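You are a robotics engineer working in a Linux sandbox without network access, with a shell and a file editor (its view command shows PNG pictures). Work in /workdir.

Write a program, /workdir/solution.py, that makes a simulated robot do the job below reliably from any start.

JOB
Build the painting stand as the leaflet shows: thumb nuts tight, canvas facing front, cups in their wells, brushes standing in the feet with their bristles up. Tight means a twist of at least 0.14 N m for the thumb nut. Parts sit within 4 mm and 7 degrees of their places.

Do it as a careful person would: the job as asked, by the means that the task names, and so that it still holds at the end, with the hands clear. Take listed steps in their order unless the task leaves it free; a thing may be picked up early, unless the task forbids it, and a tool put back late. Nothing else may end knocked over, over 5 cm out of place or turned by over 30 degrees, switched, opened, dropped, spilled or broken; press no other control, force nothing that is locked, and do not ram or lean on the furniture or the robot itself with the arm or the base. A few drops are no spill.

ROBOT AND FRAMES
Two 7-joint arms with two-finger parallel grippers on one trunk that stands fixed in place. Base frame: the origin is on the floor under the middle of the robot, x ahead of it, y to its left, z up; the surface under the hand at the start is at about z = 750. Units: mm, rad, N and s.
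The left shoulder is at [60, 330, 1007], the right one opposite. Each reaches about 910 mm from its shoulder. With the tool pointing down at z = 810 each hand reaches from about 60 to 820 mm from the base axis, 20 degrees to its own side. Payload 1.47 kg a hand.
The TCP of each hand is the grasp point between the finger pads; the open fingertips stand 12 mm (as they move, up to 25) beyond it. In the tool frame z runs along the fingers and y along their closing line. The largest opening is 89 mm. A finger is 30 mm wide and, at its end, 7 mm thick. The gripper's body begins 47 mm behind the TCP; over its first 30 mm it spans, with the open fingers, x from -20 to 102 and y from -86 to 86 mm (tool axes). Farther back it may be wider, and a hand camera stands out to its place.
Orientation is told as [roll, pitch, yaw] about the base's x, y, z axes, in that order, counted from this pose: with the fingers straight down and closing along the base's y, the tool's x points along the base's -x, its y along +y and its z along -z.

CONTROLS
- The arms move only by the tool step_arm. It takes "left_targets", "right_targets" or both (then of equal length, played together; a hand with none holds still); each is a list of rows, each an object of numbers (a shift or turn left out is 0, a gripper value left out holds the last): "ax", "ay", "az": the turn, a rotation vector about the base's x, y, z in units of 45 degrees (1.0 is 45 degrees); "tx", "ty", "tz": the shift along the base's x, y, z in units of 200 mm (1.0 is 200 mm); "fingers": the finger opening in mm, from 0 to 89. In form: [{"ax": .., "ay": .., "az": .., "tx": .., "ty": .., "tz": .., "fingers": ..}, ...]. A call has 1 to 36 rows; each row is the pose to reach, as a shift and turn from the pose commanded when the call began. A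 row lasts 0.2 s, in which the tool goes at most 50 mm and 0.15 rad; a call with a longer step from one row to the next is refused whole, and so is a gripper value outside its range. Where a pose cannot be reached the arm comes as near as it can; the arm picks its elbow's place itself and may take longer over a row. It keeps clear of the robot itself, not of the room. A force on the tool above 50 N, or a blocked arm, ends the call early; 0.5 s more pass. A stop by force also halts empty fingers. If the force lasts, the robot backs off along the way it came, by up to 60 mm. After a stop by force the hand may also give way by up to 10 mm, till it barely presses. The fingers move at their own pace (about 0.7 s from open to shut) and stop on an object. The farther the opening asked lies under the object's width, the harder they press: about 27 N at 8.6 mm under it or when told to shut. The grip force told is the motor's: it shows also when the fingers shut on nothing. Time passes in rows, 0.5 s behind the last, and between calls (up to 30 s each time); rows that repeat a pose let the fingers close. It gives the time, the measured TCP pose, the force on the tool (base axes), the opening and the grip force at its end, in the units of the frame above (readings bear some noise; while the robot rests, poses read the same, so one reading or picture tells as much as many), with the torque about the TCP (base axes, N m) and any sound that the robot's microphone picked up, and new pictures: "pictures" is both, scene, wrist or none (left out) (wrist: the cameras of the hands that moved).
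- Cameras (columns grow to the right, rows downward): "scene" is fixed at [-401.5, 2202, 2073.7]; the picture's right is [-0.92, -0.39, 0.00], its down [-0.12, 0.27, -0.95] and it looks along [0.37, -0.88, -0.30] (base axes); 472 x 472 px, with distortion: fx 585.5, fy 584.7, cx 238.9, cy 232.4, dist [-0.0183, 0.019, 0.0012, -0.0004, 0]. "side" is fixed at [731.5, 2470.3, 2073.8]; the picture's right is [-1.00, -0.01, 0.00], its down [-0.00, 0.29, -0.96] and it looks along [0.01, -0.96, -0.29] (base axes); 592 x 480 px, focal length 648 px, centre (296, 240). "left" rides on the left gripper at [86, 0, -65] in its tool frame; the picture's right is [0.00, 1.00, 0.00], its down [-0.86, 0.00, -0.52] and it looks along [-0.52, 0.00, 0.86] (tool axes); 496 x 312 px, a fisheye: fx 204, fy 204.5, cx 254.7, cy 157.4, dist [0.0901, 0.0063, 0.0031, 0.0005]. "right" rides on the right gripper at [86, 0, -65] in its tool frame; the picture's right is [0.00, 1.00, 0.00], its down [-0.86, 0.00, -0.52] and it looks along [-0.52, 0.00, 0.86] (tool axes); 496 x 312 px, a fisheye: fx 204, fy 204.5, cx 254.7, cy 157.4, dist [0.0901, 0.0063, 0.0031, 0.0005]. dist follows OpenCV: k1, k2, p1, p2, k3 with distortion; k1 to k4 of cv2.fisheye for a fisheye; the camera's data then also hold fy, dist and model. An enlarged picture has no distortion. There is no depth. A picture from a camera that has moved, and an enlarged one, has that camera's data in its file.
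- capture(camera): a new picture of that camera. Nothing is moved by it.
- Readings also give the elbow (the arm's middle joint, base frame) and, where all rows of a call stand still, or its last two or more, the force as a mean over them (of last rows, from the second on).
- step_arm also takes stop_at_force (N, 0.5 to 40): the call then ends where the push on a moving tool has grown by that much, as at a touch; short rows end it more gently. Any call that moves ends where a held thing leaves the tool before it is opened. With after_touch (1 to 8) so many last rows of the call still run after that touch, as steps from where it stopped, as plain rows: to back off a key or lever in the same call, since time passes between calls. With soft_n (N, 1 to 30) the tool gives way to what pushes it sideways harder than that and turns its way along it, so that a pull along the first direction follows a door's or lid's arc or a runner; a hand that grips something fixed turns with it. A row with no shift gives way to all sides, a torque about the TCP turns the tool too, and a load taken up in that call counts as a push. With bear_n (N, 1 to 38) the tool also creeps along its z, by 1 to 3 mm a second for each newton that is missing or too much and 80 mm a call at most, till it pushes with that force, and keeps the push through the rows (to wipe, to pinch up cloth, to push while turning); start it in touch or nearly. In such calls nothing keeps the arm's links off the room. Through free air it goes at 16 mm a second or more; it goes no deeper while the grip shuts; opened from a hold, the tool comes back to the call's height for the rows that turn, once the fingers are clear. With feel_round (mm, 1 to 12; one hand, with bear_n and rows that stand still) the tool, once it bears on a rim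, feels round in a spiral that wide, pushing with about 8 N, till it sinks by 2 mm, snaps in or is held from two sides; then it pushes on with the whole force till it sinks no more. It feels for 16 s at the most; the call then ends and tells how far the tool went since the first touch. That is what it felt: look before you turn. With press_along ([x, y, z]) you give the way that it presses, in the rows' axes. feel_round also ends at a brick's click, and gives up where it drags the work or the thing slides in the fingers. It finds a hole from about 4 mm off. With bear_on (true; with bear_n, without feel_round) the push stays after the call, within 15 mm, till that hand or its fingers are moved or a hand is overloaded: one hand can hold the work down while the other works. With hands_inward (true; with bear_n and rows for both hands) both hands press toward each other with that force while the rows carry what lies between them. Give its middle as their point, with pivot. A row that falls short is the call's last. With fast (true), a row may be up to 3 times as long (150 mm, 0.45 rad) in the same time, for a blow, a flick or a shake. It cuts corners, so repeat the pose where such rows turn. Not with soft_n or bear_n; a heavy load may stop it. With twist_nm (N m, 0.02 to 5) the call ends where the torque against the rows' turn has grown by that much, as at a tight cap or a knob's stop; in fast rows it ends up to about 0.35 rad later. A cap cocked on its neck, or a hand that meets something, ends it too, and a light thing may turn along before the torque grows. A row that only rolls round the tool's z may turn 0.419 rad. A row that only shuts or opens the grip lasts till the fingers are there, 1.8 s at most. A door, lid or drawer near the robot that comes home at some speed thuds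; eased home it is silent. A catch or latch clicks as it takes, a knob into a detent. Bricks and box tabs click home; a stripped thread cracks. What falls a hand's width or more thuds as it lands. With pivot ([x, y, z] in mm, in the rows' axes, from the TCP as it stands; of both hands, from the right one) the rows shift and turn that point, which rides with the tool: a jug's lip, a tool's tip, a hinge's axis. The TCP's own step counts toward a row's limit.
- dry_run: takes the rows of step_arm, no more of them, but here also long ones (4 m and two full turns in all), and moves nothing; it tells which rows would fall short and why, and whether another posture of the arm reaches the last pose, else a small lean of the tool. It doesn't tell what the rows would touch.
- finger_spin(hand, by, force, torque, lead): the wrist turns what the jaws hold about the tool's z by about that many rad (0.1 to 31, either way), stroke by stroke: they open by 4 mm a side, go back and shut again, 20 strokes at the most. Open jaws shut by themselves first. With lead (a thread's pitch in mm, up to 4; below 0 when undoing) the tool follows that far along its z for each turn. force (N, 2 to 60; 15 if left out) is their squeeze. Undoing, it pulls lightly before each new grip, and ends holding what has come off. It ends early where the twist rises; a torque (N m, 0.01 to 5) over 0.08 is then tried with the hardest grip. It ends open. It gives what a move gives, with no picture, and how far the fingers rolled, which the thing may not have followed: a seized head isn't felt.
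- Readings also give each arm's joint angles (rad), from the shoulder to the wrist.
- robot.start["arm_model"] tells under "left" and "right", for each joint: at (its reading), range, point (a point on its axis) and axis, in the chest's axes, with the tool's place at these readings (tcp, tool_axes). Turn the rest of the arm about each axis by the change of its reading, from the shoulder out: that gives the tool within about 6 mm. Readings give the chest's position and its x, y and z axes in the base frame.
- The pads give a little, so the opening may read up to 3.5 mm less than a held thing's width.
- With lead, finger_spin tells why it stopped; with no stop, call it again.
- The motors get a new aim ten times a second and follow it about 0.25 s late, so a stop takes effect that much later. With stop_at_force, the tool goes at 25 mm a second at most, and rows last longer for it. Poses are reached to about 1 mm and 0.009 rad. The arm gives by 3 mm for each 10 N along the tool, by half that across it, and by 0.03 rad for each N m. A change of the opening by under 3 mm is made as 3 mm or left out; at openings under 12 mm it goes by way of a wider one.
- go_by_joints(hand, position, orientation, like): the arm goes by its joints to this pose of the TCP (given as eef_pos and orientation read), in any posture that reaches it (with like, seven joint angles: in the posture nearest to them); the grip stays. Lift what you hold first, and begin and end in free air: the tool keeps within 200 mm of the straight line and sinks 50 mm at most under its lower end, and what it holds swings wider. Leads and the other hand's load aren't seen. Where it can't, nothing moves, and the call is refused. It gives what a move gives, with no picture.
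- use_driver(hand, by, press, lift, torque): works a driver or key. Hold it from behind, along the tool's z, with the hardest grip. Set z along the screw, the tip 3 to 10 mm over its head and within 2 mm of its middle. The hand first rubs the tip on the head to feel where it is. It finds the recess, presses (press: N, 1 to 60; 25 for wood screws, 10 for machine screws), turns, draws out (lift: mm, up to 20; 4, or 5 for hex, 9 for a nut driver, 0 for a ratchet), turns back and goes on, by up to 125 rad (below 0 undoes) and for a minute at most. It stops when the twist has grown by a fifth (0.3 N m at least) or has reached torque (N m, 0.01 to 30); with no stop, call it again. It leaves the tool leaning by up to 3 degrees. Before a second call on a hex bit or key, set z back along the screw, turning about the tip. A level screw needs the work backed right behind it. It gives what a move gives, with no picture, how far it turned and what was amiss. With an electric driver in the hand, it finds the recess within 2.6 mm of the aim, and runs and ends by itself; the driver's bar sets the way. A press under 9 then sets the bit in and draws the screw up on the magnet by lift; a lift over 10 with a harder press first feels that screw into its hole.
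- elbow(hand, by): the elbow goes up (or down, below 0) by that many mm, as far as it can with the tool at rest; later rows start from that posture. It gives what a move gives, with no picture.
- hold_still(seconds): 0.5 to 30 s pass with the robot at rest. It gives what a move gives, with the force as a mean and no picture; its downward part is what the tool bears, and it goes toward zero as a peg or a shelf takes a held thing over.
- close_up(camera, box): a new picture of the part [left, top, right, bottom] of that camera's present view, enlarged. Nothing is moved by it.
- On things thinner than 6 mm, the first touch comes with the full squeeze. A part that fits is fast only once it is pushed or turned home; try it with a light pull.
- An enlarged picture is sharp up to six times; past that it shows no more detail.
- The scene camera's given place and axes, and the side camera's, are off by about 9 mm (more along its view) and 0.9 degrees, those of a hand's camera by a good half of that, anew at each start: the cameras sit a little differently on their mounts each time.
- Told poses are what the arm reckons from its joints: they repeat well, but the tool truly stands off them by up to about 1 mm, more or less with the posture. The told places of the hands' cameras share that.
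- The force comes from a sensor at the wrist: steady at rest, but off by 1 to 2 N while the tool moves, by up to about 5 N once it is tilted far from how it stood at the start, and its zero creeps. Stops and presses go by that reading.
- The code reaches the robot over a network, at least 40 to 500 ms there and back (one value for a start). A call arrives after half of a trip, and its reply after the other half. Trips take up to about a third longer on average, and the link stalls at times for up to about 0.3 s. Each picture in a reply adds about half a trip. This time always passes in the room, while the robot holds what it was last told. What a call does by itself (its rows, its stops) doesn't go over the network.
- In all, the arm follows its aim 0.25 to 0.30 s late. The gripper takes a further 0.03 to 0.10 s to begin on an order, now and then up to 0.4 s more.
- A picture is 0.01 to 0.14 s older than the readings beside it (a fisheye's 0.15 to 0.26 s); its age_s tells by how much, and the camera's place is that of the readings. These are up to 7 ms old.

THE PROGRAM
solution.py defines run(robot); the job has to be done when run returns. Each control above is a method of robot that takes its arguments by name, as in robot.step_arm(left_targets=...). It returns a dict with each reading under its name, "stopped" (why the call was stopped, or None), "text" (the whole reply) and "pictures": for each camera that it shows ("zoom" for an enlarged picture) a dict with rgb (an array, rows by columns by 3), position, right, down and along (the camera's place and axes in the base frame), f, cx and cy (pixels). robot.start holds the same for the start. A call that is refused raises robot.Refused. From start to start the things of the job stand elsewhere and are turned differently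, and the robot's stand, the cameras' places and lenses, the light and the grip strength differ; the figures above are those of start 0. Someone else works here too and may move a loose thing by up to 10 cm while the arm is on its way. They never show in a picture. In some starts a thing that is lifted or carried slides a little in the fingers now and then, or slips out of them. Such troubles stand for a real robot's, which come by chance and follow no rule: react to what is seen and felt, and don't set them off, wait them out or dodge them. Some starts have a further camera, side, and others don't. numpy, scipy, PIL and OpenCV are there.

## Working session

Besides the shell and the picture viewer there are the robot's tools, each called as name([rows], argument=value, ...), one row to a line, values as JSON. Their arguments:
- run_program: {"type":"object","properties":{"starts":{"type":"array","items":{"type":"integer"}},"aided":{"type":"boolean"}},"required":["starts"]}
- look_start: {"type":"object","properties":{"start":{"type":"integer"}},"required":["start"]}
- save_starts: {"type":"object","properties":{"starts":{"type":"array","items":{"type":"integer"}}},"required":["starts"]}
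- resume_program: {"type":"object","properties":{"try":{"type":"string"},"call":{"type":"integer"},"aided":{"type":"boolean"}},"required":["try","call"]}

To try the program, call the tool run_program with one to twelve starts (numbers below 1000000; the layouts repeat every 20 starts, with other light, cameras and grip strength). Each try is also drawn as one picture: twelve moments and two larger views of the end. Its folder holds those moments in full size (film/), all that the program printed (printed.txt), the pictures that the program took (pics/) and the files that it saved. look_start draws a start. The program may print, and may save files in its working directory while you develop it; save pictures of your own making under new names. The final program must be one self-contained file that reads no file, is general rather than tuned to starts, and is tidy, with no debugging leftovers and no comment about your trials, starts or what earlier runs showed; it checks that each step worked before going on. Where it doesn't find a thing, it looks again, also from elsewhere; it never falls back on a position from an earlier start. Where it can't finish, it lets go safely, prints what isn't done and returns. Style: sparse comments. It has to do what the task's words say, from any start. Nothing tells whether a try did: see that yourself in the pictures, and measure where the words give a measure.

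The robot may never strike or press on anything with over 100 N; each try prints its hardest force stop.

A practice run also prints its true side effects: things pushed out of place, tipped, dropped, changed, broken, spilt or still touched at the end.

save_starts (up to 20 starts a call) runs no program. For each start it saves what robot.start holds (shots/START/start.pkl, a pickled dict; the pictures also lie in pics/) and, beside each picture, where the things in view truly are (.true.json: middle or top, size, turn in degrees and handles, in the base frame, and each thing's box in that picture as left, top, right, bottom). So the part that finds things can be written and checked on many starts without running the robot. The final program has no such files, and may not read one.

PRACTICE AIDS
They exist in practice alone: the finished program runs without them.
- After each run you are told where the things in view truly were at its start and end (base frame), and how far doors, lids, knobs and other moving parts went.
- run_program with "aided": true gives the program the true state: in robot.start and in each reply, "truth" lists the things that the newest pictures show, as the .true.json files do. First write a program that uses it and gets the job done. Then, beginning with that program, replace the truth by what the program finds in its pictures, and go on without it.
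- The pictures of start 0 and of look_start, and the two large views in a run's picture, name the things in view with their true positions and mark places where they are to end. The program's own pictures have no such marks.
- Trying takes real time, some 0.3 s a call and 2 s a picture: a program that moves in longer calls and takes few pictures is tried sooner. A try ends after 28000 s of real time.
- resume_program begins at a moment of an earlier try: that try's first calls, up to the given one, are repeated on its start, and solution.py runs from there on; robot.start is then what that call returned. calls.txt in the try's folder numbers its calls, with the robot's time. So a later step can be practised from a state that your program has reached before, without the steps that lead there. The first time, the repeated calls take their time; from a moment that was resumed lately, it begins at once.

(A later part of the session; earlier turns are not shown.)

```bash
cd /workdir; pkill -f t_drop; ls; wc -l src/*.py
```

```text
build.py
d0000_after.jpg
dev.py
dims.py
e0.py
e1.py
e2.py
e3.py
e4.py
e5.py
explib.py
fake.py
mont.py
off.py
pics
rect.py
rigs
runs
shots
sm.py
solution.py
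src
src_015
src_016
src_017
start0
sub.py
t_all.sh
t_beam.py
t_cup.py
t_drop.py
t_fat.py
t_grp.py
t_nut.py
t_p.py
t_plan.py
t_rec.py
t_rim.py
t_see.py
t_watch.py
t_way.py
tl.py
tx.py
v
vv.py
   154 src/00_head.py
   120 src/10_shape.py
   130 src/15_kinds.py
    25 src/20_paint.py
   214 src/30_fit.py
   267 src/35_find.py
   145 src/40_kin.py
   124 src/45_arm.py
   367 src/50_plan.py
   271 src/60_look.py
   244 src/70_act.py
   187 src/75_shift.py
   320 src/80_job.py
  2568 total
```

```bash
cd /workdir; cat src/00_head.py src/80_job.py
```

```text
"""Builds the painting stand of the leaflet with two arms and their hand cameras.

Lengths are in mm, angles in rad, forces in N. A pose is a 4 x 4 matrix in the base frame.
"""
import contextlib
import copy
import functools
import itertools

import cv2
import numpy as np
from scipy.sparse.csgraph import dijkstra
from scipy.spatial.transform import Rotation

HANDS = ('left', 'right')
X, Y, Z = np.eye(3)
DEG = np.pi / 180


# ---------------------------------------------------------------- geometry

def turn(vector):
    return cv2.Rodrigues(np.asarray(vector, float))[0]


def turn_of(R):
    return Rotation.from_matrix(R[:3, :3]).as_rotvec()


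def pose(p=(0, 0, 0), R=None):
    T = np.eye(4)
    T[:3, 3] = p
    if R is not None:
        T[:3, :3] = R
    return T


def spin(vector):
    return pose(R=turn(vector))


def inv(T):
    return pose(-T[:3, :3].T @ T[:3, 3], T[:3, :3].T)


def apply(T, points):
    return np.asarray(points, float) @ T[:3, :3].T + T[:3, 3]


def nudged(T, twist):
    """T shifted and turned about its own origin, both in base axes."""
    return pose(T[:3, 3] + twist[:3], turn(twist[3:]) @ T[:3, :3])


def twist_between(A, B):
    return np.r_[B[:3, 3] - A[:3, 3], turn_of(B[:3, :3] @ A[:3, :3].T)]


def norm(v):
    return np.linalg.norm(v, axis=-1)


def unit(v):
    v = np.asarray(v, float)
    return v / (norm(v)[..., None] + 1e-12)


def cross(a, b):
    return a[..., [1, 2, 0]] * b[..., [2, 0, 1]] - a[..., [2, 0, 1]] * b[..., [1, 2, 0]]


def angle(a, b):
    return np.arccos(np.clip(np.sum(unit(a) * unit(b), axis=-1), -1, 1))


CORNERS = np.array(list(itertools.product((-1., 1.), repeat=3)))


class Boxes:
    """A set of oriented boxes."""

    def __init__(self, centre=(), half=(), axes=None):
        self.centre = np.asarray(centre, float).reshape(-1, 3)
        self.half = np.asarray(half, float).reshape(-1, 3)
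        self.axes = np.tile(np.eye(3), (len(self.half), 1, 1)) if axes is None else np.asarray(axes)

    @staticmethod
    def spans(*spans):
        s = np.array(spans, float).reshape(-1, 3, 2)
        return Boxes(s.mean(2), np.abs(s[..., 1] - s[..., 0]) / 2)

    @staticmethod
    def join(sets):
        sets = [Boxes()] + list(sets)
        return Boxes(*(np.concatenate([getattr(s, k) for s in sets]) for k in ('centre', 'half', 'axes')))

    def __len__(self):
        return len(self.half)

    def __add__(self, other):
        return Boxes.join([self, other])

    def __getitem__(self, which):
        return Boxes(self.centre[which], self.half[which], self.axes[which].reshape(-1, 3, 3))

    def at(self, T):
        return Boxes(apply(T, self.centre), self.half, T[:3, :3] @ self.axes)

    def grown(self, by):
        return Boxes(self.centre, np.maximum(self.half + by, 0.01), self.axes)

    def corners(self):
        return (self.centre[:, None] + (CORNERS * self.half[:, None]) @ self.axes.transpose(0, 2, 1)).reshape(-1, 3)

    def distance(self, points):
        """From each point to each box."""
        local = (np.asarray(points)[None] - self.centre[:, None]) @ self.axes
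        return norm(np.maximum(np.abs(local) - self.half[:, None], 0)).T

    def hides(self, points, eye):
        if not len(self) or not len(points):
            return np.zeros(len(points), bool)
        start = (points[None] - self.centre[:, None]) @ self.axes
        ray = (eye - points)[None] @ self.axes
        ray[np.abs(ray) < 1e-9] = 1e-9
        a, b = (-self.half[:, None] - start) / ray, (self.half[:, None] - start) / ray
        enter, leave = np.minimum(a, b).max(2), np.maximum(a, b).min(2)
        return ((leave > np.maximum(enter, 0)) & (enter < 1)).any(0)

    def gaps(self, other, limit=40.0):
        """Per box, a lower bound of its distance to the other set; below 0 where they overlap."""
        out = np.full(len(self), limit)
        if not len(self) or not len(other):
            return out
        i, j = np.nonzero(other.distance(self.centre) - norm(self.half)[:, None] < limit)
        if not len(i):
            return out
        A, a, b = self.axes[i].transpose(0, 2, 1), self.half[i], other.half[j]
        R = A @ other.axes[j]
        t = np.einsum('nij,nj->ni', A, other.centre[j] - self.centre[i])
        M = np.abs(R)
        gap = np.maximum((np.abs(t) - a - np.einsum('nij,nj->ni', M, b)).max(1),
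                         (np.abs(np.einsum('ni,nij->nj', t, R)) - b - np.einsum('ni,nij->nj', a, M)).max(1))
        p, q = [1, 2, 0], [2, 0, 1]
        across = (np.abs(t[:, q, None] * R[:, p] - t[:, p, None] * R[:, q])
                  - a[:, p, None] * M[:, q] - a[:, q, None] * M[:, p]
                  - b[:, None, p] * M[:, :, q] - b[:, None, q] * M[:, :, p])
        length = np.sqrt(np.maximum(1 - R ** 2, 1e-12))
        gap = np.maximum(gap, np.where(length > 0.05, across / length, -1e9).max((1, 2)))
        np.minimum.at(out, i, gap)
        return out

    def gap(self, other, limit=40.0):
        return self.gaps(other, limit).min(initial=limit)


# ---------------------------------------------------------------- the job

class Seat:
    """A place in the stand. Its part comes down into it from the first of the levels and can catch at each of them;
    it first meets its hosts at the spots. The fingers leave it to slide the last of the way, the drop, by itself."""

    def __init__(self, rig, title, place, hosts, levels, spots, drop=0.0):
        self.rig, self.title, self.kind = rig, title, KIT[title.split()[-1]]
        self.place, self.hosts, self.levels, self.stroke = np.array(place, float), hosts, levels, levels[0]
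        self.spots, self.drop, self.part = np.array(spots, float), drop, None
        self.screwed = self.kind.name == 'nut'
        self.slack = 0 if self.screwed else np.clip(levels[-1] - 4, 0, 12)

    @property
    def nominal(self):
        return self.rig.beam.home @ pose(self.place)

    @property
    def parts(self):
        return [host.part for host in self.hosts]

    def frame(self, lift=0.0):
        """The part's pose that far over the seat, as the hosts really stand."""
        entry = raised(self.nominal, self.stroke)
        spots = apply(entry, self.spots)
        moves = [host.part.T @ inv(host.nominal) for host in self.hosts]
        real = np.array([apply(move, spot) for move, spot in zip(itertools.cycle(moves), spots)])
        yaw = turn_of(moves[0])[2]
        if len(moves) > 1:
            yaw = cross(unit(spots[0] - spots[1]), unit(real[0] - real[1]))[2]
        entry = nudged(entry, np.r_[0, 0, 0, 0, 0, 0 if self.kind.round else yaw])
        return pose((real - apply(entry, self.spots)).mean(0) + (lift - self.stroke) * Z) @ entry

    def height(self, part):
        return part.place[2] - self.frame()[2, 3]

    def is_under(self, part, within=8):
        return norm(part.place[:2] - self.frame()[:2, 3]) < within and self.height(part) > -5

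    def take_in(self, part):
        self.part, part.built, part.home, part.hosts = part, True, self.nominal, self.parts
        shift_stand(self.rig, {})


def leaflet(rig):
    """The seats in the leaflet's order."""
    sides = {'left': 1, 'right': -1}
    base = Seat(rig, 'beam', (0, 0, 0), [], [0], [])
    base.part = rig.beam

    def pair(name, x, y, z, hosts, *more):
        return [Seat(rig, f'{side} {name}', (x, s * y, z), [host], *more) for (side, s), host in zip(sides.items(), hosts)]

    def on_posts(name, x, z, levels, bottom):
        return Seat(rig, name, (x, 0, z), posts, levels, [(-x, s * POST_Y, bottom) for s in sides.values()])

    feet = pair('foot', 0, FOOT_Y, 13, [base] * 2, [32, 19.7, 12], [(-24, 0, -13), (24, 0, -13)])
    posts = pair('post', 0, POST_Y, 117, [base] * 2, [26], [(0, 0, -111)])
    blocks = pair('block', 0, POST_Y, 47, posts, [196, 174], [(0, 0, -15)])
    ledge = on_posts('ledge', -5.5, 69, [166, 144], -7)
    canvas = Seat(rig, 'canvas', (-17, 0, 118), [ledge], [8], [(0, 66, -50), (0, -66, -50)])
    clamp = on_posts('clamp', -12.5, 170, [65, 43, 5], -7)
    rail = on_posts('rail', 0, 212, [22], -6)
    mast = Seat(rig, 'mast', (0, 0, 126), [rail], [212, 171, 70, 26], [(0, 0, -120)])
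    washers = pair('washer', 0, POST_Y, 220, posts, [10], [(0, 0, -2)], 3.0)
    nuts = pair('nut', 0, POST_Y, 229.5, posts, [6], [(0, 0, -7.5)])
    cups = pair('cup', -6, WELL_Y, 82, [ledge] * 2, [8], [(0, 0, -14)])
    brushes = pair('brush', BRUSH_X, FOOT_Y, 70, feet, [21], [(0, 0, -65)])
    return [*feet, *posts, *blocks, ledge, canvas, clamp, rail, mast, *washers, *nuts, *cups, *brushes]


OVER, PUSH, TWIST, ATTEMPTS = 3.0, 2.8, 0.22, 8


def line_up(plan, seat, lift, watched, reach):
    """Brings the held part to that height over its seat, as exactly as the arm allows."""
    arm, part = plan.arm, plan.part
    for allowed in (0.5, 0.5, 1.5, 1.5, 2.5):
        measure(arm, apply(raised(part.T, -2), seat.spots), watched, reach)
        wanted, reach = seat.frame(lift), 1.5
        miss, askew_by = apply(wanted, seat.spots) - apply(part.T, seat.spots), twist_between(part.T, wanted)[3:]
        dev.log('off', miss.ravel(), askew_by * 1e3)
        tilt = norm(askew_by[:2 if part.kind.round else 3]) / 0.012
        off = max(norm(miss[:, :2]).max(), 0.5 * tilt)
        if off > 0.5:
            release_height(plan, seat)
            if tilt < 1 and norm(np.ptp(miss[:, :2], axis=0)) < 0.6:
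                wanted = pose(miss.mean(0)) @ part.T
            arm.shift(wanted @ inv(arm.hold), **({'stop_at_force': 5} if off > 3 else {}))
            check_grip(plan)
        if off < allowed:
            return
    raise Trouble(f'the {part.kind.name} can not be lined up with its place')


def release_height(plan, seat):
    """How near to its seat the hand can bring the part, the way that it holds it."""
    arm = plan.arm
    hand, things = hand_boxes(plan.width, GAPE).at(inv(arm.hold)), Room(arm).things
    for lift in np.arange(seat.drop, seat.slack + 0.1):
        if hand.at(seat.frame(lift)).gap(things) > (-0.5 if lift + 1 > seat.slack else 0.5):
            return lift
    raise Trouble(f'the {seat.kind.name} has slid too far in the fingers')


def bring_over(plan, seat):
    """Carries the part to just over its seat, with the other hand watching; tells whether that hand does."""
    arm = plan.arm
    travel(arm, plan.put)
    check_grip(plan)
    measure(arm, apply(seat.frame(seat.stroke + HOVER / 2), seat.spots), False, 5)
    seated = seat.frame(release_height(plan, seat)) @ inv(arm.hold)
    arm.move(seat.frame(seat.stroke + HOVER / 2) @ inv(arm.hold), 15)
    arm.move(seat.frame(seat.stroke + 5) @ inv(arm.hold), 2, stop_at_force=4)
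    path = arm.chain.follow(through([arm.T, seated, pose(plan.put_way) @ seated]), arm.q[None])[0][0]
    watched = watch(arm, seat.parts, apply(seat.frame(seat.stroke), seat.spots), [arm.q, *path])
    dev.log('watched', watched, arm.other.T[:3, 3], arm.other.T[:3, 2])
    check_grip(plan)
    line_up(plan, seat, seat.stroke + 5, watched, 3)
    return watched


def push_home(plan, seat, watched):
    """Lowers the part into its seat; where it catches, it is felt in, or looked at and set right.
    Tells whether it went as far as the hand can take it."""
    arm, part = plan.arm, plan.part
    arm.rest()
    best, fruitless, zero = np.inf, 0, arm.force
    while fruitless < 7:
        height, home = seat.height(part), seat.stroke - 1 if seat.screwed else release_height(plan, seat)
        depth = height - home + (OVER if seat.screwed or not home else 0)
        stopped = sink(arm, depth, [height - level for level in seat.levels + [home]], PUSH + 0.3 * fruitless)
        check_grip(plan)
        left = seat.height(part) - home
        dev.log('descent', bool(stopped), 'left', left, 'home', float(home), arm.force - zero, arm.torque)
        best, fruitless = min(best, left), 0 if left < best - 3 else fruitless + 1
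        if left < 1.5 or fruitless > 0 and left + home < min(seat.slack, 5):
            return left < 1.5
        if fruitless % 2 == 0:
            feel(arm, 1.5 + 0.25 * fruitless, 0.2 / max(norm(seat.spots[0, :2]), 24), zero)
            dev.log('wiggled', seat.height(part) - home, arm.force - zero)
        else:
            arm.move(raised(arm.aim, 2.5))
            line_up(plan, seat, seat.height(part), watched, 3)
    raise Trouble(f'the {seat.title} does not go in')


def tighten(plan, seat):
    """Screws the held nut down; tells whether it got tight."""
    arm = plan.arm
    park(arm.other)
    while seat.height(plan.part) > -4:
        reply = arm.call('finger_spin', hand=arm.name, by=25.0, torque=TWIST, lead=1.0)
        arm.aim = arm.T.copy()
        dev.log('spun', reply['stopped'], seat.height(plan.part), arm.width, reply['text'][-700:], list(reply))
        if reply['stopped']:
            return 'torque asked' in reply['stopped']
    return False


def sits_in(seat, part, views):
    """Whether the views show the part in its seat. If they show it near by, it is taken to be there."""
    rig = seat.rig
    spots, look = apply(seat.frame(), seat.spots), ((2, 2, 3, 0.02, 0.02, 0.02), None, views, [part])
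    dev.keep('after', (seat, part, views))
    fits = [fit_with(rig, spots, part.kind, seat.frame(), *look, 3, True)]
    if fits[0][0].score < 0.85:
        fits += [fit_with(rig, spots, part.kind, T, *look, 6, False) for T in (seat.frame(), part.T)]
    body, stand = max(fits, key=lambda f: f[0].worth)
    dev.draw('after', body.traces, views)
    if body.score > 0.45:
        shift_stand(rig, stand)
        part.T = body.T
    off = twist_between(seat.frame(), body.T)
    dev.log('after', seat.title, off * dev.K, [round(float(f[0].score), 2) for f in fits], [round(float(b.score), 2) for b in stand.values()], apply(inv(rig.beam.T), part.place))
    return body.score > 0.45 and norm(off[:2]) < 3.6 and -OVER < off[2] < 2.5 and norm(off[3:5 if part.kind.round else 6]) < 5 * DEG


def build_in(plan, seat):
    arm, part, watched = plan.arm, plan.part, False
    take(plan)
    if part.lift:
        watched = bring_over(plan, seat)
        home = push_home(plan, seat, watched)
    if seat.screwed:
        home, watched = tighten(plan, seat), False
    let_go(plan)
    if seat.screwed and not home:
        raise Trouble(f'the {seat.title} does not get tight')
    groups = np.r_[part.boxes.corners(), around(part.place, 35)], around(apply(part.T, seat.spots).mean(0), 45)
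    if not (home and sits_in(seat, part, both_views(arm, groups, watched))
            or sits_in(seat, part, close_looks(seat.rig, part))):
        raise Trouble(f'the {seat.title} does not sit in its place')
    seat.take_in(part)


def find_again(seat, part):
    """Looks for a part that is not where it was: in its seat if it was last over that, else all around."""
    rig, last = seat.rig, part.T
    if seat.is_under(part, 30):
        for lift in [0] + [level for level in seat.levels if 8 < level < seat.height(part) + 3][:1]:
            part.T = seat.frame(lift)
            if inspect(rig, part):
                return
    rig.parts.remove(part)
    near = np.clip(last[:3, 3], rig.middle - (110, 420, 0), rig.middle + (150, 420, 0))
    dev.log('search', part.kind.name, near)
    search(rig, [part.kind], [[near + 110 * Y, near - 110 * Y], *whole_table(rig)])


def loose_parts(seat):
    """The loose parts that would suit the seat, once it is sure how each of them lies."""
    rig, kind = seat.rig, seat.kind
    for _ in range(4):
        parts = [p for p in rig.parts if p.kind is kind and not p.built]
        if not parts and search(rig, [kind], whole_table(rig)):
            break
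        for part in parts:
            if not part.sure and not inspect(rig, part):
                find_again(seat, part)
        parts = [p for p in rig.parts if p.kind is kind and not p.built]
        if parts and all(p.sure for p in parts):
            return [p for p in parts if seat.is_under(p)] or parts
    raise Trouble(f'no loose {kind.name} is to be found')


def choose(seat, parts):
    """The best plan for one of the parts: to the seat, or else to a spot where it can be taken anew.
    None if a part had to be rolled over or dragged clear first."""
    rig, goal, stroke = seat.rig, seat.frame(seat.drop), seat.stroke - seat.drop
    for part in parts:
        part.lift = LIFT
        if seat.is_under(part):
            threaded = seat.screwed and seat.height(part) < seat.stroke - 1 and part.T[2, 2] > 0.99
            part.lift = 0 if threaded else max(LIFT, seat.stroke - seat.height(part) + HOVER)
    plans = [plan for part in parts if (plan := best_plan(rig, part, goal, stroke, seat.spots))]
    if plans:
        return min(plans, key=lambda plan: plan.cost)
    for steps, otherwise in ((1, roll_over), (2, drag)):
        for part in parts:
            if plan := detour(rig, part, goal, stroke, steps):
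                return plan
        if any(otherwise(rig, part) for part in parts):
            return None
    parts[0].sure = False
    raise Trouble(f'the {seat.kind.name} can not be gripped where it lies')


def fill(seat):
    """Builds a part into the seat, and sets right what goes wrong on the way."""
    trouble = 'it lies too awkwardly'
    for _ in range(ATTEMPTS):
        plan = None
        try:
            parts = loose_parts(seat)
            if seat.is_under(parts[0]) and not seat.screwed and sits_in(seat, parts[0], close_looks(seat.rig, parts[0])):
                return seat.take_in(parts[0])
            plan = choose(seat, parts)
            dev.plan(plan)
            if plan and plan.stroke:
                return build_in(plan, seat)
            if plan:
                take(plan)
                set_down(plan)
        except Trouble as error:
            trouble = error
            print(f'{seat.title}: {trouble}')
            dev.log('TROUBLE', seat.title, trouble)
            recover(seat, plan, trouble)
    raise Trouble(f'the {seat.title} could not be built in: {trouble}')


def recover(seat, plan, trouble):
    """Gets the hands empty and clear, and finds a part that has got lost."""
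    lost = isinstance(trouble, Lost)
    if plan and not lost:
        plan.part.failed.append((plan.arm, plan.start @ plan.grasp))
    if plan and plan.arm.load:
        try:
            put_aside(plan)
        except Lost:
            lost = True
        except Trouble:
            unload(plan)
    for arm in seat.rig.arms:
        open_up(arm)
        if isinstance(trouble, NoWay):
            with contextlib.suppress(NoWay):
                park(arm)
    if lost:
        find_again(seat, plan.part)


def run(robot):
    dev.robot = robot = dev.wrap(robot)
    rig, seats = Rig(robot), []
    try:
        first = find_beam(rig)
        seats = leaflet(rig)
        calibrate(first)
        calibrate(first.other)
        find_leaflet(rig)
        search(rig, STOCK, whole_table(rig))
        rig.furnish()
        for seat in seats:
            dev.log('=====', seat.title)
            fill(seat)
            dev.keep(seat.title.replace(' ', '_'), (rig, seats))
    except Trouble as trouble:
        print(f'Stopped: {trouble}.')
        dev.log('STOPPED', trouble)
    for arm in rig.arms:
        try:
            park(arm)
        except Trouble as trouble:
            print(f'Not parked: {trouble}.')
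    undone = [seat.title for seat in seats if seat.part is None]
    print('The stand is built.' if seats and not undone else f'Not done: {", ".join(undone) or "all of it"}.')
```

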